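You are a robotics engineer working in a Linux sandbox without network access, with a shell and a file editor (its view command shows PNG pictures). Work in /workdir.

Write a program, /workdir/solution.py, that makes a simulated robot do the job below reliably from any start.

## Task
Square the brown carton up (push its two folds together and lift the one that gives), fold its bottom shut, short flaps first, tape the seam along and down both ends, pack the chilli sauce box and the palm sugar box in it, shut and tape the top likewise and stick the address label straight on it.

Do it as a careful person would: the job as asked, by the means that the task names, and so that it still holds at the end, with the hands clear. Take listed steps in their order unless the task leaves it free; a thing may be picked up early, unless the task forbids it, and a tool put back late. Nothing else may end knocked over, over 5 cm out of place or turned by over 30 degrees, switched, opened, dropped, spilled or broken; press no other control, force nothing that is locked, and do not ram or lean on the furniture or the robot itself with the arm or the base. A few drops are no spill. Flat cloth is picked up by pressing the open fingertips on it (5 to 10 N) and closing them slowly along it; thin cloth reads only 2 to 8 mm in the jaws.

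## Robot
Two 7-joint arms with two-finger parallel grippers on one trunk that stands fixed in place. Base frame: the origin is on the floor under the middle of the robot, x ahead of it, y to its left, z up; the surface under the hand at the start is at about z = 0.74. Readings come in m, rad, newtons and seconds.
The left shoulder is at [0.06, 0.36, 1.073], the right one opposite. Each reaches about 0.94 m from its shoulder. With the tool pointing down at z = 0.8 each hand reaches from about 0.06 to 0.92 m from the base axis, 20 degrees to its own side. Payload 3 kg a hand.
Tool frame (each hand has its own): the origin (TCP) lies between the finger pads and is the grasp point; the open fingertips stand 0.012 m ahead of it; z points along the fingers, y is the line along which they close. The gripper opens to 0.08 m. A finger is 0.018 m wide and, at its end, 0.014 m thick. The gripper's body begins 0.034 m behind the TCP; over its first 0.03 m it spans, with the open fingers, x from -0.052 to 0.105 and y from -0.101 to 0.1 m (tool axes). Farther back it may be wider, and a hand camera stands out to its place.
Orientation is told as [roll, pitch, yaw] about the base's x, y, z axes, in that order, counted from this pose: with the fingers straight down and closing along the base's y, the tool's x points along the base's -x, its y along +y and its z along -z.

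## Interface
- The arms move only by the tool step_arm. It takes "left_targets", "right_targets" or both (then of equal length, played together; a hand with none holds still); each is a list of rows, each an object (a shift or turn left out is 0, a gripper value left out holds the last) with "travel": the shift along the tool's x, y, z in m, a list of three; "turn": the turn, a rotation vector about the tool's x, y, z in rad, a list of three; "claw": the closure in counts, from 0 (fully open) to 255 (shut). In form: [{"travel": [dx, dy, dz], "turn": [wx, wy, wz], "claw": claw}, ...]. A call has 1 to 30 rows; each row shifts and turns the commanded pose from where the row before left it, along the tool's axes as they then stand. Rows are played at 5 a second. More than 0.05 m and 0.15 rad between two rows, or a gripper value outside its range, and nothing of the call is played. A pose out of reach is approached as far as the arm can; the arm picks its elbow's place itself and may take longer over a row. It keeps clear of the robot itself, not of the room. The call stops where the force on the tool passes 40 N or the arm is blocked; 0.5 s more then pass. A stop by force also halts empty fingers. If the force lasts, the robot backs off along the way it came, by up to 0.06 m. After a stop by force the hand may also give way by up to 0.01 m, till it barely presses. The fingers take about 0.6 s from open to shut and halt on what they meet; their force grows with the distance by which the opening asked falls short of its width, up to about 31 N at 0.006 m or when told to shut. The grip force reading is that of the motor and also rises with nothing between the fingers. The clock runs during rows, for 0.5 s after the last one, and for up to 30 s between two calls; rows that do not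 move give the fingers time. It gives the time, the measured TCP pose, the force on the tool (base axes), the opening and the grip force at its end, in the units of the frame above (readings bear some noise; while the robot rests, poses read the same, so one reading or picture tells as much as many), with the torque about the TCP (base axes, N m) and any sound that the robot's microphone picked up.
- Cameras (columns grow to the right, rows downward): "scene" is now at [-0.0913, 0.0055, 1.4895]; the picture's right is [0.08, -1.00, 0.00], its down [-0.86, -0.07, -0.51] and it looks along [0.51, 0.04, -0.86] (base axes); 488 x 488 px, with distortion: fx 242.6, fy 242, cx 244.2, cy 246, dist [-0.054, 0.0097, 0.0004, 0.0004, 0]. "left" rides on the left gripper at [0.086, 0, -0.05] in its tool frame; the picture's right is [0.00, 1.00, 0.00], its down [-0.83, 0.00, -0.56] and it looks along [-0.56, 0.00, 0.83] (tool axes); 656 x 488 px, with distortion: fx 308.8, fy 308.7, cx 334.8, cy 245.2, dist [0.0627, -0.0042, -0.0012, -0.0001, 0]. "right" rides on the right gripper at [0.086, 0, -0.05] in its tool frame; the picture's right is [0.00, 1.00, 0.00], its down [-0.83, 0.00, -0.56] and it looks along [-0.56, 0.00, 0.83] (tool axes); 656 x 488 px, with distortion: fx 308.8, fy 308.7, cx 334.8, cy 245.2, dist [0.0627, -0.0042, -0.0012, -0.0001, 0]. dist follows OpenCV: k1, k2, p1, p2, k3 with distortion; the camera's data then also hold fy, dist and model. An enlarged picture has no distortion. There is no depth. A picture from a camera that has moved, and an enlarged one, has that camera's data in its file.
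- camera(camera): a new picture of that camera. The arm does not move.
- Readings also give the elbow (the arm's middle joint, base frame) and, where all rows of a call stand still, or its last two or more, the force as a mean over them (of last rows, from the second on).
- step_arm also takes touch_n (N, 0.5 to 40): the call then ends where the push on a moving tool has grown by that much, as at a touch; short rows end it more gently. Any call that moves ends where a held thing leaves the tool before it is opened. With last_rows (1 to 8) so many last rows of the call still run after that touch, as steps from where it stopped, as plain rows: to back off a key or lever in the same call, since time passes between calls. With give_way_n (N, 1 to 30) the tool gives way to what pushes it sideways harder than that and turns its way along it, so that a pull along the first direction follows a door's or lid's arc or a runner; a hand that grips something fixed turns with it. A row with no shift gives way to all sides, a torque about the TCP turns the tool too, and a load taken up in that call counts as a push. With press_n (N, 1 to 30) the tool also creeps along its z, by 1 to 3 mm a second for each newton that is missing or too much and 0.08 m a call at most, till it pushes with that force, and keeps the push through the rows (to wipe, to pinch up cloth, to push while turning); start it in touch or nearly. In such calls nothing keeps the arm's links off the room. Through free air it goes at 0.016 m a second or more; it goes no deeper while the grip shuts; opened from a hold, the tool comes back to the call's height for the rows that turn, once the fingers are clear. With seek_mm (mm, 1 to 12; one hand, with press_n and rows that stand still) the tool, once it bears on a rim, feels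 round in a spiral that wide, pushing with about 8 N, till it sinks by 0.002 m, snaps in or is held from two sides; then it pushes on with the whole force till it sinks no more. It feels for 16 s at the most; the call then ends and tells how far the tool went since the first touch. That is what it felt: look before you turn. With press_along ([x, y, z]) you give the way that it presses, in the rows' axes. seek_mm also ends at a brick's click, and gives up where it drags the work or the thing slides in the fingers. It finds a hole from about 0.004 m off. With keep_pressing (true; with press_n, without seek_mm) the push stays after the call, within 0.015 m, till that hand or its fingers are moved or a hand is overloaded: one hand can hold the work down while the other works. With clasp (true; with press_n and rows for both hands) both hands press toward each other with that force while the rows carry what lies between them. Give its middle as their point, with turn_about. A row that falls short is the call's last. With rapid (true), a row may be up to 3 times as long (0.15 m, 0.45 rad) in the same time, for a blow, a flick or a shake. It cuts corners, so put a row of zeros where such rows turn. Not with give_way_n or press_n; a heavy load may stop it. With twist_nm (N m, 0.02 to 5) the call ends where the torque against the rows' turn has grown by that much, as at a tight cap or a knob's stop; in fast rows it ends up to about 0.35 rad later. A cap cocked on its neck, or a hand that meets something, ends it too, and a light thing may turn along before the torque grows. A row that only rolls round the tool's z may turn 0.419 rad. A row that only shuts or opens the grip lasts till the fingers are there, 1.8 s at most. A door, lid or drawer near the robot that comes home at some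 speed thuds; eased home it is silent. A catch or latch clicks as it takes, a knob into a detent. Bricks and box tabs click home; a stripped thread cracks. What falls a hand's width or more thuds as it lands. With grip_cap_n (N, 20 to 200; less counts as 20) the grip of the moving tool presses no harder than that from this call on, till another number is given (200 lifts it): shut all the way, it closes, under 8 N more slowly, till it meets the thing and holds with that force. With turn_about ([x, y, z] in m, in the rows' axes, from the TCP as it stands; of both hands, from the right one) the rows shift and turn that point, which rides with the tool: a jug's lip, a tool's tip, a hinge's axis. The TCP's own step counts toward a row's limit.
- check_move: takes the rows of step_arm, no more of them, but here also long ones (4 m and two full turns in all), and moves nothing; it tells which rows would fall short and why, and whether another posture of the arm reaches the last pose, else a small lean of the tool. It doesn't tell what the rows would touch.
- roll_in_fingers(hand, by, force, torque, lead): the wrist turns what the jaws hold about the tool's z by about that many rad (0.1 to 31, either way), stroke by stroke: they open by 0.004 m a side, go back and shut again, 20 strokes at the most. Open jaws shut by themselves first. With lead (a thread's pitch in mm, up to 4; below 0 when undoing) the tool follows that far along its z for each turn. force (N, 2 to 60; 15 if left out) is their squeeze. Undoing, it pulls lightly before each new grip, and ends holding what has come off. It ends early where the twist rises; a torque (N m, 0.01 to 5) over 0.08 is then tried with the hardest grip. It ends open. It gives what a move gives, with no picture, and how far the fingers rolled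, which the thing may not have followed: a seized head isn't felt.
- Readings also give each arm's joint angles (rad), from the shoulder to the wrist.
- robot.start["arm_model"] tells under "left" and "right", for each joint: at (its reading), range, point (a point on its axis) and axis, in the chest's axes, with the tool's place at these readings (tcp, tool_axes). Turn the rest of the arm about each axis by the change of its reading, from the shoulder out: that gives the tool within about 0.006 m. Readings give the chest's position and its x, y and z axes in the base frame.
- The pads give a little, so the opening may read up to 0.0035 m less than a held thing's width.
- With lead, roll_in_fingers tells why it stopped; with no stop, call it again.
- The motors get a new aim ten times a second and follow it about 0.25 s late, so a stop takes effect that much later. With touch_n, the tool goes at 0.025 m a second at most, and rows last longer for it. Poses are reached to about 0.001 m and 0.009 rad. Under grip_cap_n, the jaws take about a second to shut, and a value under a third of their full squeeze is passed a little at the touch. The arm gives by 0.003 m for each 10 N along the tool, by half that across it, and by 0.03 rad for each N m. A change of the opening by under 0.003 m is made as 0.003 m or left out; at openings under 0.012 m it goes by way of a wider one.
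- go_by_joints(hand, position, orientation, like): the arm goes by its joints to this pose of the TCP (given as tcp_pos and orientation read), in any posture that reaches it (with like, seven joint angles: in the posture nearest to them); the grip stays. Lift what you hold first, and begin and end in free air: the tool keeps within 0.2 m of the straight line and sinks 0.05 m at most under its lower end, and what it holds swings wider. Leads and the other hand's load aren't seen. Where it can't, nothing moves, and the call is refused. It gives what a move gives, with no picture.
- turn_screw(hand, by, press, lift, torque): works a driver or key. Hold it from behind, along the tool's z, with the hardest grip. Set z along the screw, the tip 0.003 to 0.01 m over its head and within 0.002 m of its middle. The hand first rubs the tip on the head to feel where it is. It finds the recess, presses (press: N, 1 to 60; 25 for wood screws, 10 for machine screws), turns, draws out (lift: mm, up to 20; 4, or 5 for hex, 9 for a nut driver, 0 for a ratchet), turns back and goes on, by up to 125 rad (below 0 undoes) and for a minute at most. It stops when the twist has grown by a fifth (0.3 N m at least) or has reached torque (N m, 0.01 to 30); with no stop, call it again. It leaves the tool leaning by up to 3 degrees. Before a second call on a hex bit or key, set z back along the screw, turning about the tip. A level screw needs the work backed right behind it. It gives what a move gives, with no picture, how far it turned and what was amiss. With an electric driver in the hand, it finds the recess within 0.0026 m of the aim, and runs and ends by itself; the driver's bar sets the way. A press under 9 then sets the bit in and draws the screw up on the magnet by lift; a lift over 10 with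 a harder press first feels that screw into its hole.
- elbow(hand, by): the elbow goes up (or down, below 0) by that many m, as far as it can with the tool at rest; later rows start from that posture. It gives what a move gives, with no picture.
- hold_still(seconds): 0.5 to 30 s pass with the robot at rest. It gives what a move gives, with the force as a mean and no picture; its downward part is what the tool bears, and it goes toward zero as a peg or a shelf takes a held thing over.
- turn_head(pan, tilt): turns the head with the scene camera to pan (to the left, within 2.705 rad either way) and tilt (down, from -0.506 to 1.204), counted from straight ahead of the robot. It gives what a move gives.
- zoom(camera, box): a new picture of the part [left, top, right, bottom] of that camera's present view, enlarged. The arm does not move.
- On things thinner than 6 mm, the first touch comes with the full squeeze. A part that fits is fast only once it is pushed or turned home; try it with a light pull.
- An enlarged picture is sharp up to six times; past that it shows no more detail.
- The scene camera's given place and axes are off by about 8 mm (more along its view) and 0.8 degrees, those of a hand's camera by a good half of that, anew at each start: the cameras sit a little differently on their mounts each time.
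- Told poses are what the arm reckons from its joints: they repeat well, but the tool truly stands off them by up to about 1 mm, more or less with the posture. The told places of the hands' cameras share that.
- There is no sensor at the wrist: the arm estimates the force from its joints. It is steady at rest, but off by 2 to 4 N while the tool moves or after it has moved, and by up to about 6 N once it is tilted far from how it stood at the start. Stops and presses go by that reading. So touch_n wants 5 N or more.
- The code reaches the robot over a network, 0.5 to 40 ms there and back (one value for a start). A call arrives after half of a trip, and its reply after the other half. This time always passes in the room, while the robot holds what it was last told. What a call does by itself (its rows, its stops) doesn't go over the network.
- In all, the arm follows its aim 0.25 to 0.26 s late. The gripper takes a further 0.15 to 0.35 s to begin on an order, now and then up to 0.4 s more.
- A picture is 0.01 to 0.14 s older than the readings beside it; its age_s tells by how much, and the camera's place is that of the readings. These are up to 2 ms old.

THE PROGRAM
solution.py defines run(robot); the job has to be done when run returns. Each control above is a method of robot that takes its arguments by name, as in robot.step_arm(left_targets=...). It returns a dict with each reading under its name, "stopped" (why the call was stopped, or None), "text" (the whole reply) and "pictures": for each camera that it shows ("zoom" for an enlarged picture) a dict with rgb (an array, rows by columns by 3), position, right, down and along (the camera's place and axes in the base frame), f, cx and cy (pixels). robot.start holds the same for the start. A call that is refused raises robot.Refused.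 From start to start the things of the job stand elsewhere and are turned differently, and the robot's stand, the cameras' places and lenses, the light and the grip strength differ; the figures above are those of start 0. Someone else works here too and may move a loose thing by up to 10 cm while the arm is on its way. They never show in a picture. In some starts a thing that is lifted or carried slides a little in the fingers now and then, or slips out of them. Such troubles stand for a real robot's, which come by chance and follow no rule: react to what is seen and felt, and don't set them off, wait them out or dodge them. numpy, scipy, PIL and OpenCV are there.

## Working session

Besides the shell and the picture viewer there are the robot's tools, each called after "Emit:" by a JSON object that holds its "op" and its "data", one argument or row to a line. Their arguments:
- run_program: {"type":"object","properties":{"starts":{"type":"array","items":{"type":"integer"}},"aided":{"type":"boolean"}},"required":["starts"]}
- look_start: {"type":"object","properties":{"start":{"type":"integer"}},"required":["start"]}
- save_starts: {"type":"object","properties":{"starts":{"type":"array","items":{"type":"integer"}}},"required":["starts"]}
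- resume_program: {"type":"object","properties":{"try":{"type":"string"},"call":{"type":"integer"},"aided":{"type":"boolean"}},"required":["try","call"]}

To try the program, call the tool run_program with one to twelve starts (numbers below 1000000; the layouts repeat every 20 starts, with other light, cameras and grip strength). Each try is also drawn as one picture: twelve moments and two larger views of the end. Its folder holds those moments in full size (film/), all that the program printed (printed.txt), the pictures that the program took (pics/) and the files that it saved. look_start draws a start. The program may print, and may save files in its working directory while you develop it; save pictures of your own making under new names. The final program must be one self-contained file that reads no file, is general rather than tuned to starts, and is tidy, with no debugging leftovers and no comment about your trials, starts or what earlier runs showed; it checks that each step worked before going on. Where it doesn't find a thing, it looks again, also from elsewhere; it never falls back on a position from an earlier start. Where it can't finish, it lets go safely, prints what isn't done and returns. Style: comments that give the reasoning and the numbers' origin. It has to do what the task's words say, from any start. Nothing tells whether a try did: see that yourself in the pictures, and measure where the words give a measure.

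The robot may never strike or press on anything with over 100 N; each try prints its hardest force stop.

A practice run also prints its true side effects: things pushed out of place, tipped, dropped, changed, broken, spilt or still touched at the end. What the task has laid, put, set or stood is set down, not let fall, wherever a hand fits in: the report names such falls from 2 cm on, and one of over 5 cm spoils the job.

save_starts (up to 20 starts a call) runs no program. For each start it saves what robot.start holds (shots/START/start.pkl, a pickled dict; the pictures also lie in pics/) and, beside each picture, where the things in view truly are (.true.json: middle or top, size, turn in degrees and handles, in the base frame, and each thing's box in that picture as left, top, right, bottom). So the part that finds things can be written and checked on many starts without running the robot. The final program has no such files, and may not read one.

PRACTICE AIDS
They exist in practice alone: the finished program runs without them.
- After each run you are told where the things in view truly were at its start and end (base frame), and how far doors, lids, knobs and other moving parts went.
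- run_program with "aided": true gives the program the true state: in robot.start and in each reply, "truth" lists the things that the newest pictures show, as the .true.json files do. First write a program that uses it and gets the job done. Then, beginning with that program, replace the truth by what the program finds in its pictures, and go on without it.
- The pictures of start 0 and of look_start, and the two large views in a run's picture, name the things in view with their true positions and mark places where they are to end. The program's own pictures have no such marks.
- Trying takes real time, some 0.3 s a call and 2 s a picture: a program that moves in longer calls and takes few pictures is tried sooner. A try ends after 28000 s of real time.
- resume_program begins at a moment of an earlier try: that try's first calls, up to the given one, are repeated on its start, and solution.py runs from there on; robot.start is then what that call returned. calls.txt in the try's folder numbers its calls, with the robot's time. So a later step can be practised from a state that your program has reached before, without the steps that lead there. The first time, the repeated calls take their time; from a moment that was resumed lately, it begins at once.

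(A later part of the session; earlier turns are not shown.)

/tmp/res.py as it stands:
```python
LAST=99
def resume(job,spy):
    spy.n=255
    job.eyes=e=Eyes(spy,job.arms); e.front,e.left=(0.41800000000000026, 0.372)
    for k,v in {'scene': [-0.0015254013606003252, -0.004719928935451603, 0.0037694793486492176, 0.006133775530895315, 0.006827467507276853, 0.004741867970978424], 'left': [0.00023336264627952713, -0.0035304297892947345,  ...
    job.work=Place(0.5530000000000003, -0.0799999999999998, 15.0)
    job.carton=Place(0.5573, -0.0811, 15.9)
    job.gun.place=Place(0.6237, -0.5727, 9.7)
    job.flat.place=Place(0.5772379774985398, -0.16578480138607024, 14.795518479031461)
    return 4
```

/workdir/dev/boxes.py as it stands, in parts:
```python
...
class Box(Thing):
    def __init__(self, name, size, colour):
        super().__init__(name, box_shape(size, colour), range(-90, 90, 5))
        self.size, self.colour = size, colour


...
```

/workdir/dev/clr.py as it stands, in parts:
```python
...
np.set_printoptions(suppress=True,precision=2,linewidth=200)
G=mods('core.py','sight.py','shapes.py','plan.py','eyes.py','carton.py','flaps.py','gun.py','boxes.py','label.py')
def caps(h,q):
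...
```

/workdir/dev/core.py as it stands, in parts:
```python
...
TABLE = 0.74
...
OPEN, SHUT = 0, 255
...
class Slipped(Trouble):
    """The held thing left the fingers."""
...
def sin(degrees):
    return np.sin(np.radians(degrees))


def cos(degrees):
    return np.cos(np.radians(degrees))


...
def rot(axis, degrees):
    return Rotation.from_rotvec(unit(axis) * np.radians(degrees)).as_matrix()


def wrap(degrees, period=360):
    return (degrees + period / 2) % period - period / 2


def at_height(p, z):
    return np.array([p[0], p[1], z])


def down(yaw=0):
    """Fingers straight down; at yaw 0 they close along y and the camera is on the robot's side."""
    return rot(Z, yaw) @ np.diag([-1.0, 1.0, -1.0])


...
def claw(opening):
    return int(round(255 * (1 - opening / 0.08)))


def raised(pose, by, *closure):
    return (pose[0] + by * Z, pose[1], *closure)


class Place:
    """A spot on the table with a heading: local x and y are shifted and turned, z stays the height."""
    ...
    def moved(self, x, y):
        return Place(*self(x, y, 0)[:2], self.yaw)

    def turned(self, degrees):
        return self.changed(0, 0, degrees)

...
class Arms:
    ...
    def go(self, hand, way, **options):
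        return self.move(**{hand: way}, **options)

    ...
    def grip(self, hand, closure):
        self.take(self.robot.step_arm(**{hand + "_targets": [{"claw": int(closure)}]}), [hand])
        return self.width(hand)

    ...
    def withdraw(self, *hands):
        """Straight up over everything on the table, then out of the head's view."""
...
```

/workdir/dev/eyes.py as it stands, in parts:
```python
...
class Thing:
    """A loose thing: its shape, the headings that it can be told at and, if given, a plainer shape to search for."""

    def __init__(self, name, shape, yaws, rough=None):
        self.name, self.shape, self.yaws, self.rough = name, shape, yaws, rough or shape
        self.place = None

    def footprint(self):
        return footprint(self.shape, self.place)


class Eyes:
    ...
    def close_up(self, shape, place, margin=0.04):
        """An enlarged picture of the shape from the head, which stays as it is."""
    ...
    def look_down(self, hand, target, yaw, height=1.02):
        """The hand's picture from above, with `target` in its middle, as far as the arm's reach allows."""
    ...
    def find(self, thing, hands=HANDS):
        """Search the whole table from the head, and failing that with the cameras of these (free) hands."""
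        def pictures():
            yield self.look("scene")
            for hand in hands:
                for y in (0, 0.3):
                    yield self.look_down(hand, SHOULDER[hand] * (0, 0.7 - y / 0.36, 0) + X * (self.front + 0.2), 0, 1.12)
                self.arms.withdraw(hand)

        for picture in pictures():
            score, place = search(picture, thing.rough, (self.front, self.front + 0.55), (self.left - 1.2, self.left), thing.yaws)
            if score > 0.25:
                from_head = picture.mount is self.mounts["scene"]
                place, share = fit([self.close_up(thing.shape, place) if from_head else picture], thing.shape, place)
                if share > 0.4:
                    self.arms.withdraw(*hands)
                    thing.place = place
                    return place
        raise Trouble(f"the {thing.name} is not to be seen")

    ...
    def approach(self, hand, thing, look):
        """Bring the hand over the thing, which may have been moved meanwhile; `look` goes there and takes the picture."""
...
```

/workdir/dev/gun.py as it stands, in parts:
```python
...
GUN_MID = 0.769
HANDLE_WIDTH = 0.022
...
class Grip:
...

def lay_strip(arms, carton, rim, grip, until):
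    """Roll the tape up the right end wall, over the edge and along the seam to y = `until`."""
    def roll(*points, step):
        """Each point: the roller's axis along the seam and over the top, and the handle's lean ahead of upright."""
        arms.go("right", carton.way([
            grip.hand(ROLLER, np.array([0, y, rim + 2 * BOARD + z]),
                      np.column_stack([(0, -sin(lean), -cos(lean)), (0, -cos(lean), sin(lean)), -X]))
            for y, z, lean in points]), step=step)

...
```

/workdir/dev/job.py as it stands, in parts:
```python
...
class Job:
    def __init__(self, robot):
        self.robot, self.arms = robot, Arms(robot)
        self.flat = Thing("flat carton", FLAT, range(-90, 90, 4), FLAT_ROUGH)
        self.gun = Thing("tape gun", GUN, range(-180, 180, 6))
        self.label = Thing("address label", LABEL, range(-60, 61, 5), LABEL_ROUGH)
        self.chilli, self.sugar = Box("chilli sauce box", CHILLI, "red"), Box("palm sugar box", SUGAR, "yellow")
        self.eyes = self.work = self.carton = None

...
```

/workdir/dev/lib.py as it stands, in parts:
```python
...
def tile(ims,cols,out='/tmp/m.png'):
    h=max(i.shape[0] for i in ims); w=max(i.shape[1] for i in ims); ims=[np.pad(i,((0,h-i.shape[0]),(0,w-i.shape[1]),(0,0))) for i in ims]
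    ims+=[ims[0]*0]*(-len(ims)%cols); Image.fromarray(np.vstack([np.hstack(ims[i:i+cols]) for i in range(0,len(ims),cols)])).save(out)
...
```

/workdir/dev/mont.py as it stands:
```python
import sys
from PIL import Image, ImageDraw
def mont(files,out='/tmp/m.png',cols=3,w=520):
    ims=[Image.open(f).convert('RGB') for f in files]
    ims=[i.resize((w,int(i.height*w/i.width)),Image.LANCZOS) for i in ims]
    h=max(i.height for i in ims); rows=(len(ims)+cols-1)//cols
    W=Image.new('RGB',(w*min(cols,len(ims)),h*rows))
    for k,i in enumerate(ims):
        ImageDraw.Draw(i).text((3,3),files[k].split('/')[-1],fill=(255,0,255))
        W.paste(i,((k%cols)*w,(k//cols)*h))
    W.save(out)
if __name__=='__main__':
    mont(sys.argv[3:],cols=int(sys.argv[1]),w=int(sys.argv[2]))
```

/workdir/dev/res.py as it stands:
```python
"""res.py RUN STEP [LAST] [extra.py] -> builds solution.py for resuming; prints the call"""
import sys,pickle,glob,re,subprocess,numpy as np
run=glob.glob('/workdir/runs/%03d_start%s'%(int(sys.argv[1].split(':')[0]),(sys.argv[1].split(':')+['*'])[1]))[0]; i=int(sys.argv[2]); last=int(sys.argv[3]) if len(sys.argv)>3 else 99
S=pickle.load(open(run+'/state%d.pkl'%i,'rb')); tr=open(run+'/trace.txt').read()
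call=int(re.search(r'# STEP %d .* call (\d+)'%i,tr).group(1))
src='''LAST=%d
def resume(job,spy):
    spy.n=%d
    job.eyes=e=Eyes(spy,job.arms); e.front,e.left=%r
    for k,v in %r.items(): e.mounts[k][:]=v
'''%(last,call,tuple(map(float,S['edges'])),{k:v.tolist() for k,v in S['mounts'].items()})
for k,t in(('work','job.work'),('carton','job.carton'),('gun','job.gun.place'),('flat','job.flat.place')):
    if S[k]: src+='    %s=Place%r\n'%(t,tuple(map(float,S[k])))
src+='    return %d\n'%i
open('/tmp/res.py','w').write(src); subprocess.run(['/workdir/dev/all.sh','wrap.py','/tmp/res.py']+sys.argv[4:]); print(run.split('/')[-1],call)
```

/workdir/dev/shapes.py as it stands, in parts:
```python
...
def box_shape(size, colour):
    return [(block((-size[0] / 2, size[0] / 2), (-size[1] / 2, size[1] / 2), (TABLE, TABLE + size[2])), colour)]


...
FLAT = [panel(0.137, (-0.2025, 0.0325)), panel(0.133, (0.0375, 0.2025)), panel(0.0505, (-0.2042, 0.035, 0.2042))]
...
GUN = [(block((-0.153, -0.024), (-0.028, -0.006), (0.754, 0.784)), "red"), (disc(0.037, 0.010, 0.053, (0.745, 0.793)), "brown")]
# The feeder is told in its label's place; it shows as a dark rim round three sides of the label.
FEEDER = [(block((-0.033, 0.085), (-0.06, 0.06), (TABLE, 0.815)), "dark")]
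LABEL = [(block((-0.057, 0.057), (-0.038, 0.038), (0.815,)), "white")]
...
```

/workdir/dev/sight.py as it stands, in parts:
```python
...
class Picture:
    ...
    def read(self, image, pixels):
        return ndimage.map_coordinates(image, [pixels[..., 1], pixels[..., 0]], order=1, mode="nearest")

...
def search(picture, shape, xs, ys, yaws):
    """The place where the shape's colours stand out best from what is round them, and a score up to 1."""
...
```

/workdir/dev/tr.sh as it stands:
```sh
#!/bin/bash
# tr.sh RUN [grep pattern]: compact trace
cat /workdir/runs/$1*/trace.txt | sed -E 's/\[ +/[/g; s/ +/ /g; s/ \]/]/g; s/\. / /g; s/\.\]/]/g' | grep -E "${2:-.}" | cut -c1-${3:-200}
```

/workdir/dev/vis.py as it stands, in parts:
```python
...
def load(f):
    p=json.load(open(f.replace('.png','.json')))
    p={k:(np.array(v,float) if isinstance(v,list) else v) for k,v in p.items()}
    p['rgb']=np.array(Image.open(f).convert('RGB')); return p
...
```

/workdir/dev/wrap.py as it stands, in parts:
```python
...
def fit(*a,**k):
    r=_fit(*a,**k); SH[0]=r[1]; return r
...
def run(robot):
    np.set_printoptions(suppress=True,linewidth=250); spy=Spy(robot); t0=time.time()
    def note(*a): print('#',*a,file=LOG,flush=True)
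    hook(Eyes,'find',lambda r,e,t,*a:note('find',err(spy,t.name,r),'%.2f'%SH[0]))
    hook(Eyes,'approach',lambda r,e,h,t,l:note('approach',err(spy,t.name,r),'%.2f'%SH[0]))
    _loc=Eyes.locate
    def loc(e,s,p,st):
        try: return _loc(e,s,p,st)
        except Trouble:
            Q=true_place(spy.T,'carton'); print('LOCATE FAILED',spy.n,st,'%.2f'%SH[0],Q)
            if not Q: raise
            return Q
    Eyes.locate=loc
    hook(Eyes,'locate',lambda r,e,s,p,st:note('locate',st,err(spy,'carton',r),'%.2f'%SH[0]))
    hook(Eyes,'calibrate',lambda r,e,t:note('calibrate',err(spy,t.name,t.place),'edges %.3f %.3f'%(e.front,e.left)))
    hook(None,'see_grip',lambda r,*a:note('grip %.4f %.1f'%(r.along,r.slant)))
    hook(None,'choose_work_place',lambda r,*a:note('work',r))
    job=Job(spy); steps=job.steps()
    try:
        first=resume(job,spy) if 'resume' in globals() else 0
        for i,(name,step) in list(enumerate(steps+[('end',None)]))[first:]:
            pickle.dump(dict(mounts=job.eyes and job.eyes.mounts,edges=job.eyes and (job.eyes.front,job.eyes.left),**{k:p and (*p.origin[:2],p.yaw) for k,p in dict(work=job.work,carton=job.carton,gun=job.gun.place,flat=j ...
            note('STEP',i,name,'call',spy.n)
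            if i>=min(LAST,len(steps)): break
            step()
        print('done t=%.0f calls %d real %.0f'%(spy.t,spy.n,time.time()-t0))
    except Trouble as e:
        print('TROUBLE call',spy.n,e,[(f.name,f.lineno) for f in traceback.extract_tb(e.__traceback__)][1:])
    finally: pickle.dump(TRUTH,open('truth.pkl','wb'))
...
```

```bash
cd /workdir/dev; ./tr.sh 083 | grep -v -E "withdraw" | cut -c1-185; ls ../runs/083_start24/pics | grep png | tr '\n' ' '
```

```text
256 403 turn __init__:536 
257 camera __init__:537 scene
# STEP 4 turn it upright call 257
258 407 go_b stand_upright level_hands:737 l[0.498 0.126 1.05] F[-4 -4 4] w0.0601 q[0.1 -0.1 0 2.6 1.9 1.3 -1] 
259 409 go_b stand_upright level_hands:737 r[0.617 -0.289 1.05] F[-8 -1 0] w0.0801 q[-0.2 0.5 -0 1.8 1.2 2 -0.8] 
260 411 step stand_upright tip_over:748 l[0.459 0.084 0.878] F[-2 -3 5] w0.0451 q[0.2 0.4 0.1 2.6 2.1 1.5 -1.4] r[0.559 -0.273 0.877] F[-5 0 -0] w0.0451 q[-0.2 0.7 -0 1.9 1.1 1.8 -1.1] 
261 412 step stand_upright tip_over:748 l[0.472 0.039 0.877] F[-4 -2 4] w0.0451 q[0.2 0.4 0.1 2.5 2.2 1.4 -1.4] r[0.546 -0.229 0.877] F[-7 0 -0] w0.0451 q[-0.2 0.7 0 2 1.2 1.8 -1.1] 
262 414 step stand_upright tip_over:748 l[0.473 0.036 0.878] F[-6 7 7] w0.0451 q[0.2 0.4 0.1 2.5 2.2 1.4 -1.4] r[0.546 -0.226 0.877] F[-3 -10 1] w0.0451 q[-0.1 0.7 -0 2 1.2 1.8 -1.1] 
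263 418 step stand_upright tip_over:757 l[0.559 0.062 0.894] F[-5 6 5] w0.0451 q[0.1 0.5 0.2 2.3 2 1.3 0.3] r[0.627 -0.201 0.892] F[-3 -9 -3] w0.0451 q[-0.1 0.8 -0 1.7 1.3 1.8 0.6] 
264 419 step stand_upright tip_over:758 l[0.559 0.063 0.879] F[-6 8 5] w0.0451 q[0.1 0.6 0.2 2.3 2 1.3 0.3] r[0.628 -0.2 0.879] F[-4 -10 6] w0.0451 q[-0 0.8 -0.1 1.7 1.3 1.8 0.6] 
265 421 step stand_upright tip_over:761 l[0.55 0.091 0.879] F[-2 -4 5] w0.0451 q[0 0.5 0.2 2.3 2 1.4 0.2] r[0.635 -0.23 0.878] F[-6 1 -1] w0.0451 q[-0.1 0.9 -0.1 1.6 1.3 1.8 0.6] 
266 423 step stand_upright:776 l[0.52 0.104 0.87] F[-2 -3 4] w0.0451 q[0 0.5 0.1 2.4 2 1.4 -0.6] r[0.615 -0.255 0.869] F[-6 -0 -1] w0.0451 q[-0.2 0.9 -0 1.7 1.2 1.8 -0.2] 
267 425 step stand_upright tip_over:748 l[0.52 0.104 0.87] F[-3 -4 4] w0.0451 q[0.1 0.5 0.1 2.4 2 1.4 -1.4] r[0.615 -0.255 0.869] F[-7 -2 -1] w0.0451 q[-0.2 0.9 0 1.7 1.2 1.8 -1] 
268 426 step stand_upright tip_over:748 l[0.532 0.059 0.871] F[-2 -2 4] w0.0451 q[0.1 0.5 0.1 2.3 2 1.4 -1.4] r[0.602 -0.21 0.87] F[-6 -0 -1] w0.0451 q[-0.2 0.8 0.1 1.8 1.2 1.7 -1] 
269 428 step stand_upright tip_over:748 l[0.534 0.056 0.871] F[-6 8 9] w0.0453 q[0.1 0.5 0.1 2.3 2.1 1.4 -1.4] r[0.603 -0.208 0.87] F[-3 -10 1] w0.0449 q[-0.2 0.8 0.1 1.8 1.2 1.7 -1] 
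270 431 step stand_upright tip_over:757 l[0.56 0.065 0.839] F[-3 6 4] w0.0451 q[0.1 0.5 0.2 2.2 2 0.9 0.3] r[0.628 -0.203 0.839] F[-7 -9 -0] w0.0451 q[0 0.8 -0.1 1.8 1.2 1.5 0.6] 
271 433 step stand_upright tip_over:758 l[0.559 0.065 0.823] F[-3 6 5] w0.0451 q[0.1 0.6 0.2 2.2 2 0.9 0.3] r[0.628 -0.202 0.824] F[-4 -8 3] w0.0451 q[0 0.8 -0.1 1.7 1.2 1.5 0.6] 
272 434 step stand_upright tip_over:761 l[0.55 0.093 0.824] F[-3 -3 3] w0.0451 q[0.1 0.5 0.2 2.3 1.9 1 0.3] r[0.635 -0.231 0.824] F[-6 0 -1] w0.0451 q[0 0.8 -0.1 1.7 1.2 1.5 0.6] 
277 zoom loc locate:618 scene
# locate upright carton (0.5551, -0.0805, 14.5 deg) err 2.5 -0.6 0.5 0.88
278 448 step spread:840 l[0.502 -0.089 0.917] F[-1 -1 2] w0.0000 q[0.5 0.4 0.2 2.2 -0.4 0.1 0.3] r[0.609 -0.071 0.919] F[-2 -1 -1] w0.0000 q[0.4 0.5 0.1 1.7 0.3 1.1 -2.3] 
279 452 step spread:843 l[0.408 -0.113 0.861] F[3 1 5] w0.0000 q[1.1 0.4 -0.3 2.3 -0.7 -0.1 0.8] r[0.704 -0.046 0.862] F[-5 -1 2] w0.0000 q[0.3 0.9 0.1 1.2 0.2 1.3 -2.3] 
280 453 step spread:844 l[0.439 -0.105 0.914] F[-0 -2 1] w0.0000 q[0.8 0.3 0.1 2.3 -0.5 0.1 0.5] r[0.673 -0.054 0.915] F[-1 -0 0] w0.0000 q[0.4 0.7 0.1 1.4 0.3 1.2 -2.3] 
281 455 step spread:847 l[0.439 -0.105 0.995] F[0 0 1] w0.0000 q[0.6 0.1 0.3 2.3 -0.3 0.2 0.3] r[0.673 -0.054 0.996] F[-1 -0 -1] w0.0000 q[0.3 0.6 0.1 1.3 0.2 1.4 -2.3] 
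286 zoom loc locate:618 scene
# locate upright with its flaps spread carton (0.5609, -0.0789, 14.8 deg) err 2.8 -0.6 0.8 0.88
# STEP 5 pack the chilli sauce box call 286
287 camera find pictures:564 scene
288 zoom find:574 scene
# find chilli (0.7146, 0.2583, -29.7 deg) err 1.3 1.1 0.3 0.84
289 464 step grip_box approach:608 l[0.714 0.258 0.889] F[2 0 -1] w0.0801 q[0.1 0.6 0.1 1.8 -0.1 0.8 -0.3] 
290 camera grip_box approach:608 left
# approach chilli (0.7141, 0.2582, -30.3 deg) err 0.8 0.7 -0.3 0.99
291 465 step pack_box grip_box:1042 l[0.714 0.258 0.834] F[1 2 0] w0.0801 q[0.1 0.7 0.1 1.8 -0.1 0.7 -0.3] 
292 467 step pack_box grip_box:1043 l[0.713 0.258 0.805] F[0 1 -1] w0.0801 q[0.1 0.7 0.1 1.8 -0.1 0.7 -0.3] 
293 469 step pack_box grip_box:1044 l[0.713 0.258 0.805] F[2 1 -0] w0.0550 q[0.1 0.7 0.1 1.8 -0.1 0.7 -0.3] 
294 475 step pack_box:1078 l[0.592 -0.091 0.844] F[1 -0 -4] w0.0550 q[0.6 0.7 0.1 1.7 -0.6 0.6 -0.1] 
295 478 step pack_box:1081 l[0.592 -0.091 0.819] F[0 -1 -5] w0.0550 q[0.6 0.7 0.1 1.7 -0.6 0.6 -0.1] 
296 478 step pack_box:1082 l[0.592 -0.092 0.82] F[3 -1 2] w0.0631 q[0.6 0.7 0.1 1.7 -0.6 0.6 -0.1] 
297 480 step pack_box:1083 l[0.586 -0.093 0.849] F[1 0 -1] w0.0629 q[0.6 0.7 0.1 1.7 -0.6 0.6 -0.1] 
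298 482 step pack_box:1084 l[0.565 -0.099 1.018] F[1 1 -0] w0.0629 q[0.4 0.5 0.4 1.6 -0.2 1.1 -0.5] 
299 camera packed:1089 left
302 zoom loc locate:618 scene
# locate upright with its flaps spread carton (0.5627, -0.0786, 15.0 deg) err 2.3 -0.2 1.0 0.89
# STEP 6 pack the palm sugar box call 302
303 camera find pictures:564 scene
304 zoom find:574 scene
# find palm (0.5197, 0.3006, 0.4 deg) err -1.7 0.4 0.4 0.96
305 487 step grip_box approach:608 l[0.52 0.301 0.87] F[0 2 1] w0.0799 q[0 0.1 0.1 2.5 -0 0.5 0.2] 
306 camera grip_box approach:608 left
# approach palm (0.5202, 0.3008, -0.1 deg) err -2.2 0.2 -0.1 0.98
307 488 step pack_box grip_box:1042 l[0.52 0.301 0.815] F[2 1 -0] w0.0799 q[0.1 0.3 0.1 2.5 -0.1 0.4 0.2] 
308 490 step pack_box grip_box:1043 l[0.521 0.301 0.786] F[1 -0 1] w0.0799 q[0.1 0.4 0 2.5 -0.1 0.3 0.2] 
309 492 step pack_box grip_box:1044 l[0.521 0.301 0.786] F[0 0 0] w0.0519 q[0.1 0.4 0 2.5 -0.1 0.3 0.2] 
310 498 step pack_box:1078 l[0.542 -0.105 0.831] F[-1 1 -3] w0.0517 q[0.4 0.8 0.4 1.6 -0.2 0.9 -0.5] 
311 500 step pack_box:1081 l[0.542 -0.105 0.813] F[4 0 -2] w0.0517 q[0.4 0.8 0.4 1.6 -0.2 0.9 -0.5] stopped in row 9 (left hand): the force on the tool changed by as much as was asked; 
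312 502 step pack_box:1082 l[0.541 -0.105 0.814] F[1 0 2] w0.0598 q[0.4 0.8 0.4 1.6 -0.2 0.9 -0.5] 
313 503 step pack_box:1083 l[0.547 -0.103 0.844] F[-0 1 -0] w0.0598 q[0.4 0.7 0.4 1.6 -0.2 0.9 -0.5] 
314 505 step pack_box:1084 l[0.565 -0.098 1.02] F[0 -0 -2] w0.0598 q[0.4 0.5 0.4 1.6 -0.2 1.1 -0.5] 
315 camera packed:1089 left
318 zoom loc locate:618 scene
# locate upright with its flaps spread carton (0.5622, -0.0784, 14.8 deg) err 2.2 -0.4 0.8 0.88
# STEP 7 fold its top shut call 318
319 512 go_b shut_flaps:860 l[0.496 0.173 1.1] F[-1 0 2] w0.0598 q[-0.7 -0.5 0.8 2.6 1.5 1.3 -2.1] 
320 516 go_b shut_flaps:860 r[0.634 -0.349 1.1] F[-1 1 -1] w0.0000 q[-1.3 0.8 1.7 1.9 -0.8 1.5 -2.8] 
321 518 step shut_flaps:861 l[0.533 0.074 0.904] F[-2 -1 4] w0.0000 q[-0.6 0.5 1 2.3 1.7 0.5 -2.6] r[0.622 -0.166 0.921] F[0 -0 0] w0.0801 q[-0.8 0.9 1.3 2 -1 1.1 -2.5] 
322 520 step shut_flaps:862 l[0.544 0.038 0.877] F[-4 3 15] w0.0000 q[-0.4 0.6 1 2.2 1.8 0.4 -2.7] r[0.608 -0.112 0.915] F[0 -5 -0] w0.0801 q[-0.7 0.9 1.3 1.9 -1 1.1 -2.4] 
323 523 step shut_flaps:863 l[0.546 0.026 0.856] F[-1 -0 4] w0.0000 q[-0.4 0.7 0.9 2.2 1.8 0.4 -2.8] r[0.598 -0.069 0.856] F[-2 -5 5] w0.0801 q[-0.5 1 1.2 1.9 -1.1 1.1 -2.3] 
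324 526 step shut_flaps:872 l[0.381 -0.043 0.874] F[-7 1 8] w0.0000 q[-0.9 -0.6 2 2.4 2.6 0.4 -2] 
325 530 step shut_flaps:873 l[0.481 -0.02 0.904] F[-3 -2 7] w0.0000 q[-1.2 -0.6 2 2.3 2.3 0.5 -1.9] 
326 533 step shut_flaps:875 r[0.681 -0.13 0.964] F[-2 -1 -1] w0.0601 q[-0.6 0.8 1.1 1.7 -0.6 1 -1.2] 
327 535 step shut_flaps:876 l[0.502 -0.016 0.862] F[1 -3 8] w0.0000 q[-1.3 -0.8 2.1 2.2 2.5 0.3 -1.7] 
328 536 step shut_flaps:883 r[0.726 -0.114 0.896] F[0 -0 -1] w0.0601 q[-0.4 1 1 1.5 -0.6 1 -1.2] 
329 540 step shut_flaps:884 r[0.641 -0.138 0.93] F[1 2 -2] w0.0603 q[-0.7 0.8 1.1 1.9 -0.6 0.9 -1.1] 
330 543 step shut_flaps:885 r[0.583 -0.152 0.862] F[-3 -1 5] w0.0598 q[-0.8 0.8 1.1 2.2 -0.7 0.7 -1.1] 
331 544 step shut_flaps:887 l[0.476 -0.001 0.9] F[-1 -2 2] w0.0000 q[-1.2 -0.6 2 2.3 2.5 0.2 -1.8] 
332 546 step shut_flaps hold_seam:895 l[0.537 0.018 0.868] F[-0 -0 2] w0.0596 q[-1.6 -0.6 2.2 2.2 1.3 0.7 -1.6] 
333 547 step shut_flaps hold_seam:897 l[0.536 0.018 0.861] F[-0 0 9] w0.0592 q[-1.6 -0.6 2.2 2.2 1.3 0.7 -1.6] 
334 548 step shut_flaps:889 r[0.591 -0.182 0.939] F[-1 -0 -1] w0.0601 q[-1 0.7 1.3 2.1 -0.6 0.9 -1.2] 
337 zoom loc locate:618 scene
# locate shut carton (0.5686, -0.0806, 13.6 deg) err 2.0 -0.6 -0.4 0.67
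# STEP 8 tape its top call 337
338 556 go_b take_gun approach:608 r[0.532 -0.606 1.025] F[-2 1 1] w0.0601 q[-0.6 -0.1 0.1 2.5 1.2 0.5 1.4] 
339 557 step take_gun approach:608 r[0.533 -0.605 0.915] F[-1 -0 2] w0.0601 q[-0.6 0.1 0.1 2.4 1.7 0.4 0.9] 
340 camera take_gun approach:608 right
343 camera find pictures:564 scene
344 zoom approach find:574 scene
# find gun (0.5627, -0.5900, -47.1 deg) err 1.9 0.5 0.9 0.82
345 566 go_b take_gun approach:608 r[0.486 -0.532 1.024] F[-1 2 0] w0.0601 q[1.9 0.2 -1.9 2.5 2 -0.4 1.8] 
346 567 step take_gun approach:608 r[0.485 -0.532 0.915] F[0 2 2] w0.0601 q[1.3 0.7 -1.3 2.5 2.3 0.1 1.9] 
347 camera take_gun approach:608 right
# approach gun (0.5586, -0.5875, -47.4 deg) err -2.8 -0.8 0.6 0.79
348 568 step strip take_gun:964 r[0.482 -0.53 0.809] F[-1 1 2] w0.0601 q[1.2 1.1 -1.1 2.4 2.6 0.3 1.9] 
349 570 step strip take_gun:965 r[0.481 -0.53 0.776] F[-1 1 3] w0.0601 q[1.1 1.1 -1 2.4 2.7 0.3 1.9] 
350 572 step strip take_gun:965 r[0.482 -0.529 0.775] F[1 2 4] w0.0220 q[1.1 1.1 -1 2.4 2.7 0.3 1.9] 
351 574 step strip take_gun:966 r[0.466 -0.588 0.865] F[-0 2 -4] w0.0220 q[1 0.6 -1.3 2.6 1.6 0.4 2.1] 
301_zoom.png 303_scene.png 324_zoom.png 334_zoom.png 335_scene.png 336_zoom.png 338_left.png 347_left.png 350_zoom.png 351_scene.png 352_zoom.png 354_left.png 363_left.png 366_zoom.png 387_zoom.png 390_right.png 393_scene.png 394_zoom.png 397_right.png 
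```

```bash
cd /workdir/dev; python3 - <<'E'
import pickle
T=pickle.load(open('../runs/083_start24/truth.pkl','rb'))
for n,(tag,t) in T.items():
    g=t.get('red tape gun')
    if g: print(n,tag,g['centre'],g['yaw'])
E
rm -f /tmp/m.png; R=../runs/083_start24/pics; python3 mont.py 3 480 $R/347_left.png $R/363_left.png $R/366_zoom.png $R/387_zoom.png $R/390_right.png $R/393_scene.png
```

```text
257  __init__:537 [0.561, -0.589, 0.769] -48.0
277 loc locate:618 [0.561, -0.589, 0.769] -48.0
286 loc locate:618 [0.561, -0.589, 0.769] -48.0
287 find pictures:564 [0.561, -0.589, 0.769] -48.0
288  find:574 [0.561, -0.589, 0.769] -48.0
290 grip_box approach:608 [0.561, -0.589, 0.769] -48.0
302 loc locate:618 [0.561, -0.589, 0.769] -48.0
303 find pictures:564 [0.561, -0.589, 0.769] -48.0
304  find:574 [0.561, -0.589, 0.769] -48.0
306 grip_box approach:608 [0.561, -0.589, 0.769] -48.0
318 loc locate:618 [0.561, -0.589, 0.769] -48.0
340 take_gun approach:608 [0.561, -0.589, 0.769] -48.0
343 find pictures:564 [0.561, -0.589, 0.769] -48.0
344 approach find:574 [0.561, -0.589, 0.769] -48.0
347 take_gun approach:608 [0.561, -0.589, 0.769] -48.0
```

View /tmp/m.png

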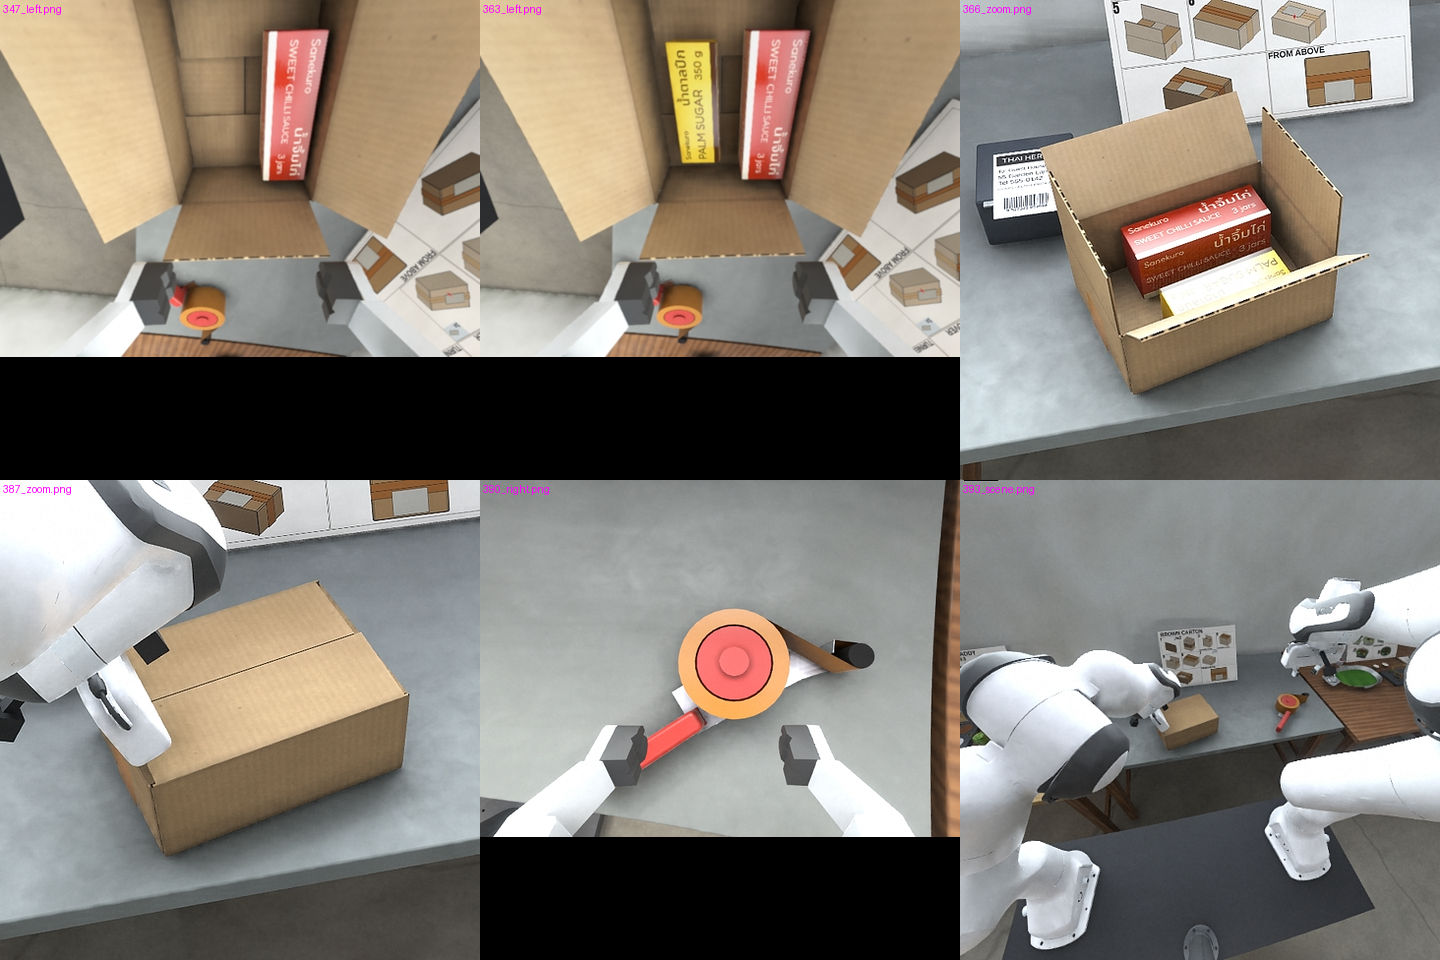

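```bash
cd /workdir/runs; grep -l -E "left the tool|no longer" */printed.txt; for d in $(grep -l -E "left the tool" */printed.txt | xargs -n1 dirname); do echo $d; grep -B3 "left the tool" $d/printed.txt | cut -c1-220 | tail -4; ls $d/pics | tail -2 | tr '\n' ' '; done
```

```text
029_start1/printed.txt
056_start21/printed.txt
057_start21/printed.txt
081_start24/printed.txt
029_start1
STOP stopped in row 24 (right hand): the held thing left the tool; the commanded pose is now the measured one
dz 0 LOST t 22 w 0.0 24.3 [-45,17,1]/0 [-45,17,1]/0 [-45,17,0]/0 [-35,4,32]/0
OFF right [-0.0649 -0.0002  0.0623] 0.003 ['stopped in row 17 (right hand): the held thing left the tool; the commanded pose is now the measured one']
STOP stopped in row 17 (right hand): the held thing left the tool; the commanded pose is now the measured one
089_scene.json 089_scene.png 056_start21
-0.132 [ 0.2 -1.4  0.3] [-0.45 -0.01  0.11] 0.0221
-0.13 [-0.  -3.1  0.3] [-0.4   0.42  0.05] 0.0221
TROUBLE stopped in row 11 (right hand): the held thing left the tool; the commanded pose is now the measured one [478, 495, 488, 152, 140]
 l:[ 0.505 -0.004  0.946] F[-1.9 -2.3  7.3] w0.06 r:[ 0.576 -0.299  1.1  ] F[-0.6 -2.3  0.8] w0.0 heard: thud stopped in row 11 (right hand): the held thing left the tool; the commanded pose is now the measured one
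134_zoom.json 134_zoom.png 057_start21
right q [-2.21  0.51  2.41  2.54 -1.04  0.33 -2.4 ] elbow [ 0.04 -0.47  1.38]
-0.131 [ 0.2 -3.4 -0.8] [-0.4  -0.25 -0.16] 0.0221
TROUBLE stopped in row 2 (right hand): the held thing left the tool; the commanded pose is now the measured one [478, 495, 488, 152, 140]
 l:[ 0.505 -0.004  0.945] F[-1.  -1.2  6.1] w0.0598 r:[ 0.561 -0.235  1.142] F[-0.2 -1.1  2.2] w0.0 heard: thud stopped in row 2 (right hand): the held thing left the tool; the commanded pose is now the measured one
113_right.json 113_right.png 
```

```bash
cd /workdir/runs; grep -l -i -E "w0.0 |w 0.0 |thud|slant.*w 0.0$" 0[5-7]*/printed.txt | tr '\n' ' '; cd ../dev; rm -f /tmp/m.png; python3 - <<'E'
from PIL import Image
import glob,numpy as np
from lib import tile
ims=[]
for r in range(55,76):
    f=sorted(glob.glob('/workdir/runs/%03d_*/film/11_*.png'%r))
    if f:
        im=Image.open(f[0]).convert('RGB'); ims.append(np.array(im.crop((250,110,430,250)).resize((288,224))))
tile(ims,6)
E
```

```text
056_start21/printed.txt 057_start21/printed.txt 066_start21/printed.txt 067_start21/printed.txt 068_start21/printed.txt 069_start21/printed.txt 071_start21/printed.txt 072_start21/printed.txt 
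```

View /tmp/m.png

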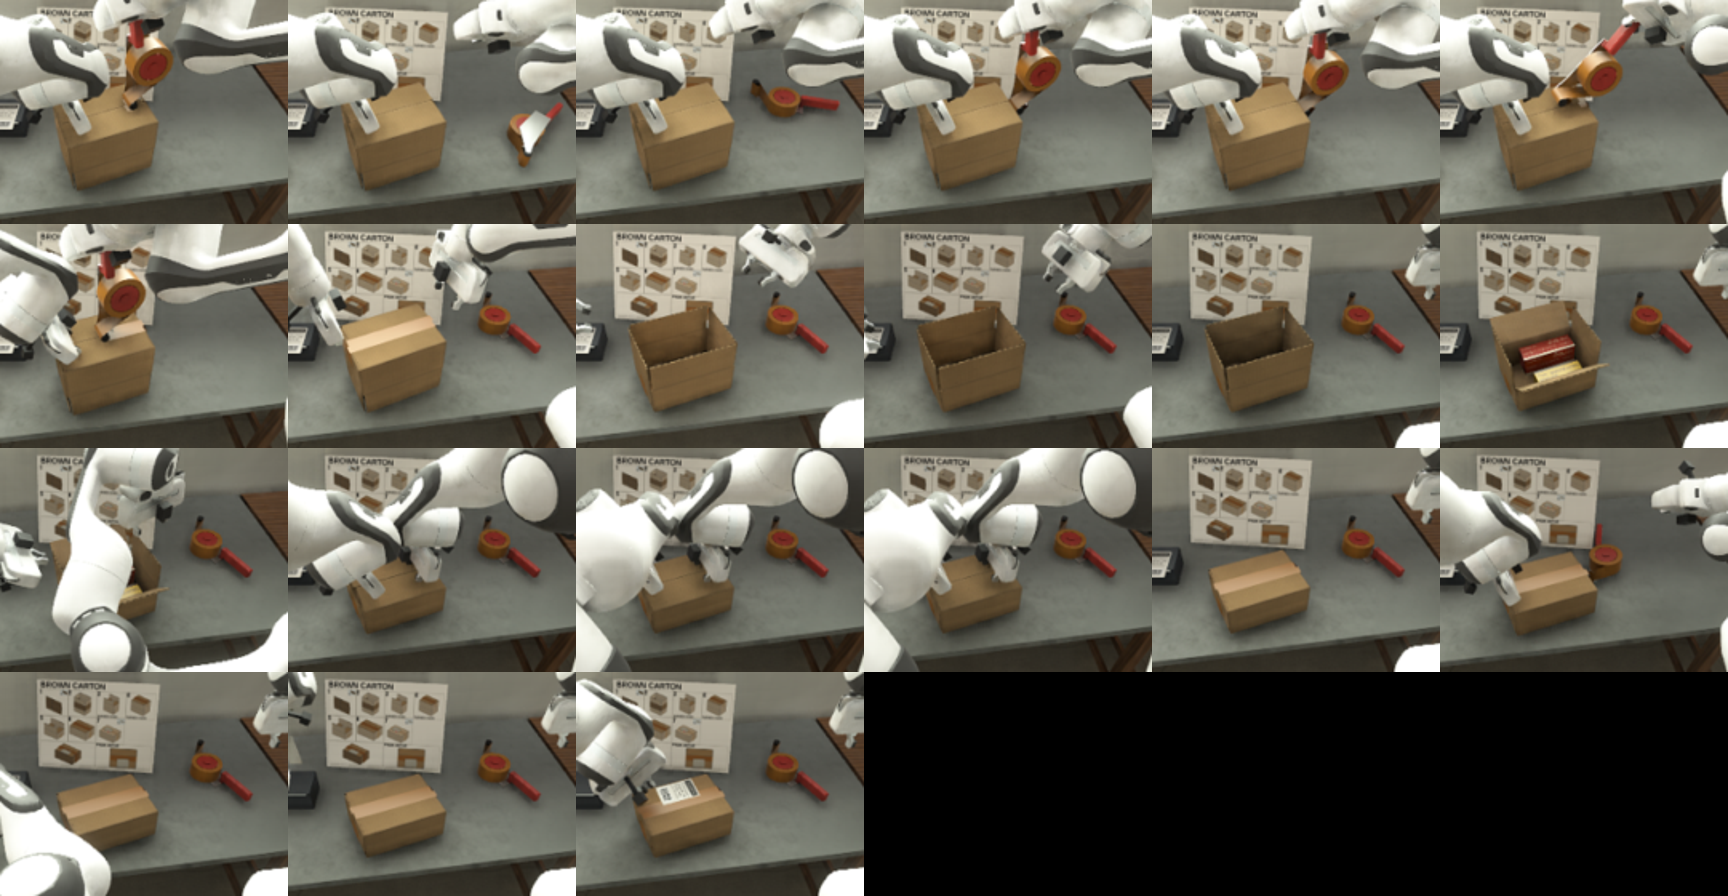

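```bash
cd /workdir/dev; rm -f /tmp/m.png; R=../runs/083_start24/pics; ls ../runs/083_start24/pics | head -8; python3 mont.py 3 400 $R/301_zoom.png $R/303_scene.png $R/324_zoom.png; grep -n -E "^(16[0-9]|17[01]|22[5-9]|24[3-9]|25[0-7]) " ../runs/082_start24/calls.txt | cut -d: -f2 | tr '\n' ';' | cut -c1-900; echo; head -3 ../runs/083_start24/calls.txt
```

```text
301_zoom.json
301_zoom.png
303_scene.json
303_scene.png
324_zoom.json
324_zoom.png
334_zoom.json
334_zoom.png
160 218.9 s zoom;161 219.9 s turn_head;162 219.9 s camera;163 222.9 s go_by_joints;164 224.0 s step_arm;165 224.0 s camera;166 225.2 s step_arm;167 227.1 s step_arm;168 228.4 s step_arm;169 235.3 s step_arm;170 236.8 s step_arm;171 236.8 s camera;225 346.3 s step_arm;226 348.2 s step_arm;227 349.5 s step_arm;228 356.0 s step_arm;229 357.6 s step_arm;243 379.6 s camera;244 386.4 s step_arm;245 390.5 s step_arm;246 392.6 s step_arm;247 394.6 s step_arm;248 399.3 s go_by_joints;249 402.9 s step_arm;250 402.9 s camera;251 403.6 s step_arm;252 406.4 s go_by_joints;253 407.5 s step_arm;254 409.6 s go_by_joints;255 409.6 s zoom;

1 1.3 s step_arm
2 2.9 s go_by_joints
3 4.3 s go_by_joints
```

View /tmp/m.png

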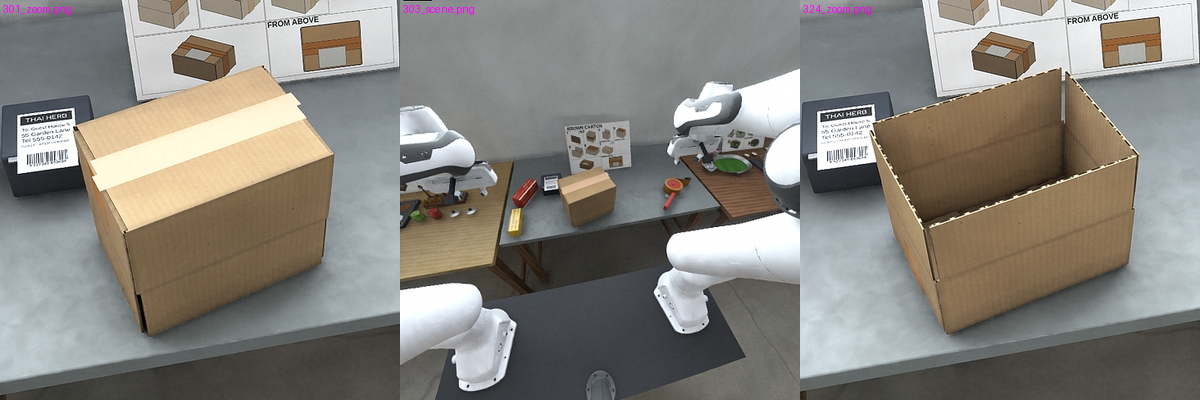

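```bash
cd /workdir/dev; python3 - <<'E'
s=open('shapes.py').read()
s=s.replace('''# The feeder is told''','''# Fallen on its other face, it lies as if turned end over end, with its plate over much of the roll.
GUN_OVER = [(corners * (-1, 1, 1), colour) for corners, colour in GUN]
# The feeder is told''')
open('shapes.py','w').write(s)

s=open('eyes.py').read()
s=s.replace('''    """A loose thing: its shape, the headings that it can be told at and, if given, a plainer shape to search for."""

    def __init__(self, name, shape, yaws, rough=None):
        self.name, self.shape, self.yaws, self.rough = name, shape, yaws, rough or shape
        self.place = None
''','''    """A loose thing: the shapes that it may lie in, the headings to try and, if given, a plainer shape to search for."""

    def __init__(self, name, shapes, yaws, rough=None):
        self.name, self.shapes, self.yaws, self.rough = name, shapes, yaws, rough
        self.shape, self.place = shapes[0], None
''')
s=s.replace('''            score, place = search(picture, thing.rough, (self.front, self.front + 0.55), (self.left - 1.2, self.left), thing.yaws)
            if score > 0.25:
                from_head = picture.mount is self.mounts["scene"]
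                place, share = fit([self.close_up(thing.shape, place) if from_head else picture], thing.shape, place)
                if share > 0.4:
                    self.arms.withdraw(*hands)
                    thing.place = place
                    return place
''','''            found = []
            for shape in thing.shapes:
                score, place = search(picture, thing.rough or shape, (self.front, self.front + 0.55), (self.left - 1.2, self.left), thing.yaws)
                if score > 0.25:
                    from_head = picture.mount is self.mounts["scene"]
                    found.append((shape, *fit([self.close_up(shape, place) if from_head else picture], shape, place)))
                    if found[-1][2] > 0.7:
                        break
            if any(share > 0.4 for _, _, share in found):
                self.arms.withdraw(*hands)
                thing.shape, thing.place, _ = max(found, key=lambda result: result[2])
                return thing.place
''')
open('eyes.py','w').write(s)

s=open('gun.py').read()
s=s.replace('''def lay_strip(''','''def bring_gun_home(arms, eyes, gun, home):
    """Lift the fallen gun by its handle's end, so that it turns in the fingers till it hangs; then lay it down face up."""
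    end, length = -0.133, 0.287  # the TCP's u, which lets the handle's end pass the palm, and from there to the toe
    side = 1 if gun.shape is GUN else -1

    def hand(place, yaw, pitch=0):
        return place(side * (end + length * (1 - cos(pitch))), -0.017, TABLE + length * sin(pitch) + 0.034 * cos(pitch)), down(yaw)

    def grip_yaw(place):
        yaw = wrap(place.yaw - 80) + 80  # the wrist reaches from -100 to 175 degrees
        return yaw if yaw < 175 else yaw - 180

    def look(place):
        yaw = grip_yaw(place)
        arms.go("right", (arms.aim["right"][0], down(yaw / 2)))
        return eyes.look_down("right", place.origin, yaw, 1.0)

    place = eyes.approach("right", gun, look)
    yaw = grip_yaw(place)
    arms.go("right", [raised(hand(place, yaw), 0.22, claw(0.05)), raised(hand(place, yaw), 0.035)])
    if arms.go("right", hand(place, yaw), step=0.005, touch_n=12) or abs(arms.grip("right", SHUT) - HANDLE_WIDTH) > 0.003:
        raise Slipped("the gun's handle does not come between the fingers")
    arms.go("right", [hand(place, yaw, pitch) for pitch in range(10, 80, 10)], step=0.02)
    last_yaw = home.yaw if abs(wrap(yaw - place.yaw)) < 90 else 175
    laid = home if last_yaw == home.yaw else home.turned(-5 - home.yaw)
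    spot = laid.moved(0.70 - laid.origin[0], -0.017)
    high = TABLE + length + 0.03
    arms.go("right", [(at_height(arms.aim["right"][0], high), down(yaw)), (spot(0, 0, high), down((yaw + last_yaw) / 2)),
                      (spot(0, 0, high), down(last_yaw))], step=0.03)
    # The tilted hand swings the toe ahead; the hand then draws back a little faster than the gun tips, so the toe trails.
    way = [(spot(0, 0, high), rot(spot.axes @ Y, -40) @ down(last_yaw))]
    for pitch in (80, 70, 60, 45, 30, 15):
        way.append((spot(-length * cos(pitch) - 0.0008 * (90 - pitch), 0, TABLE + length * sin(pitch) + 0.034 * cos(pitch)),
                    rot(spot.axes @ Y, 7.5 - pitch / 2) @ down(last_yaw)))
    arms.go("right", way + [(laid(end, -0.017, GUN_MID + z), down(last_yaw)) for z in (0.03, 0.005)], step=0.02)
    arms.grip("right", claw(0.05))


def lay_strip(''')
open('gun.py','w').write(s)
s=open('boxes.py').read()
s=s.replace("super().__init__(name, box_shape(size, colour), range","super().__init__(name, [box_shape(size, colour)], range")
open('boxes.py','w').write(s)
s=open('job.py').read()
s=s.replace('"flat carton", FLAT,','"flat carton", [FLAT],').replace('"tape gun", GUN,','"tape gun", [GUN, GUN_OVER],').replace('"address label", LABEL,','"address label", [LABEL],')
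open('job.py','w').write(s)
E
cat > /tmp/x.py <<'E'
def extra(job,spy):
    arms,eyes,gun=job.arms,job.eyes,job.gun; home=Place(0.624,-0.571,10)
    eyes.find(gun,['right']); bring_gun_home(arms,eyes,gun,home); arms.withdraw('right'); eyes.find(gun,['right']); print('home?',gun.place,gun.shape is GUN)
    # flip it: pretend it lies over
    P=gun.place; arms.go('right',(arms.aim['right'][0],down(0)))
    L=0.287
    def hand(p): return P(-0.133+L*(1-cos(p))-0.001*p,-0.017,TABLE+L*sin(p)+0.034*cos(p)),down(P.yaw)
    arms.go('right',[raised(hand(0),.2,claw(.05)),raised(hand(0),.03)]); arms.go('right',hand(0),step=.005); arms.grip('right',SHUT)
    arms.go('right',[hand(p) for p in range(10,80,10)],step=.02)
    S=Place(0.5,-0.5,10); high=TABLE+L+.03
    arms.go('right',[(S(0,0,high),down(10)),(S(0,0,high),rot(S.axes@Y,40)@down(10))],step=.03); eyes.close_up(GUN,S,0.25)
    arms.go('right',[(S(L*cos(p)+0.0004*(90-p),0,TABLE+L*sin(p)+.034*cos(p)),rot(S.axes@Y,p/2)@down(10)) for p in(80,70,60,45,30,15,0)],step=.02)
    arms.grip('right',claw(.05)); arms.withdraw('right')
    eyes.close_up(GUN,S.moved(.15,0),0.1); eyes.look_down('right',S(.15,0,0),10,1.0)
    arms.go('right',(S(.1,0,0.93),rot(S.axes@Y,-34)@down(190-360))) if 0 else None
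    arms.withdraw('right')
    eyes.find(gun,['right']); print('over?',gun.place,gun.shape is GUN)
    bring_gun_home(arms,eyes,gun,home); arms.withdraw('right'); eyes.find(gun,['right']); print('home?',gun.place,gun.shape is GUN)
E
python3 - <<'E'
s=open('/workdir/dev/wrap.py').read()
s=s.replace("        for i,(name,step) in","        if 'extra' in globals(): extra(job,spy)\n        for i,(name,step) in")
open('/workdir/dev/wrap.py','w').write(s)
E
python3 res.py 83 8 8 /tmp/x.py
```

```text
1411 /workdir/solution.py
083_start24 337
```

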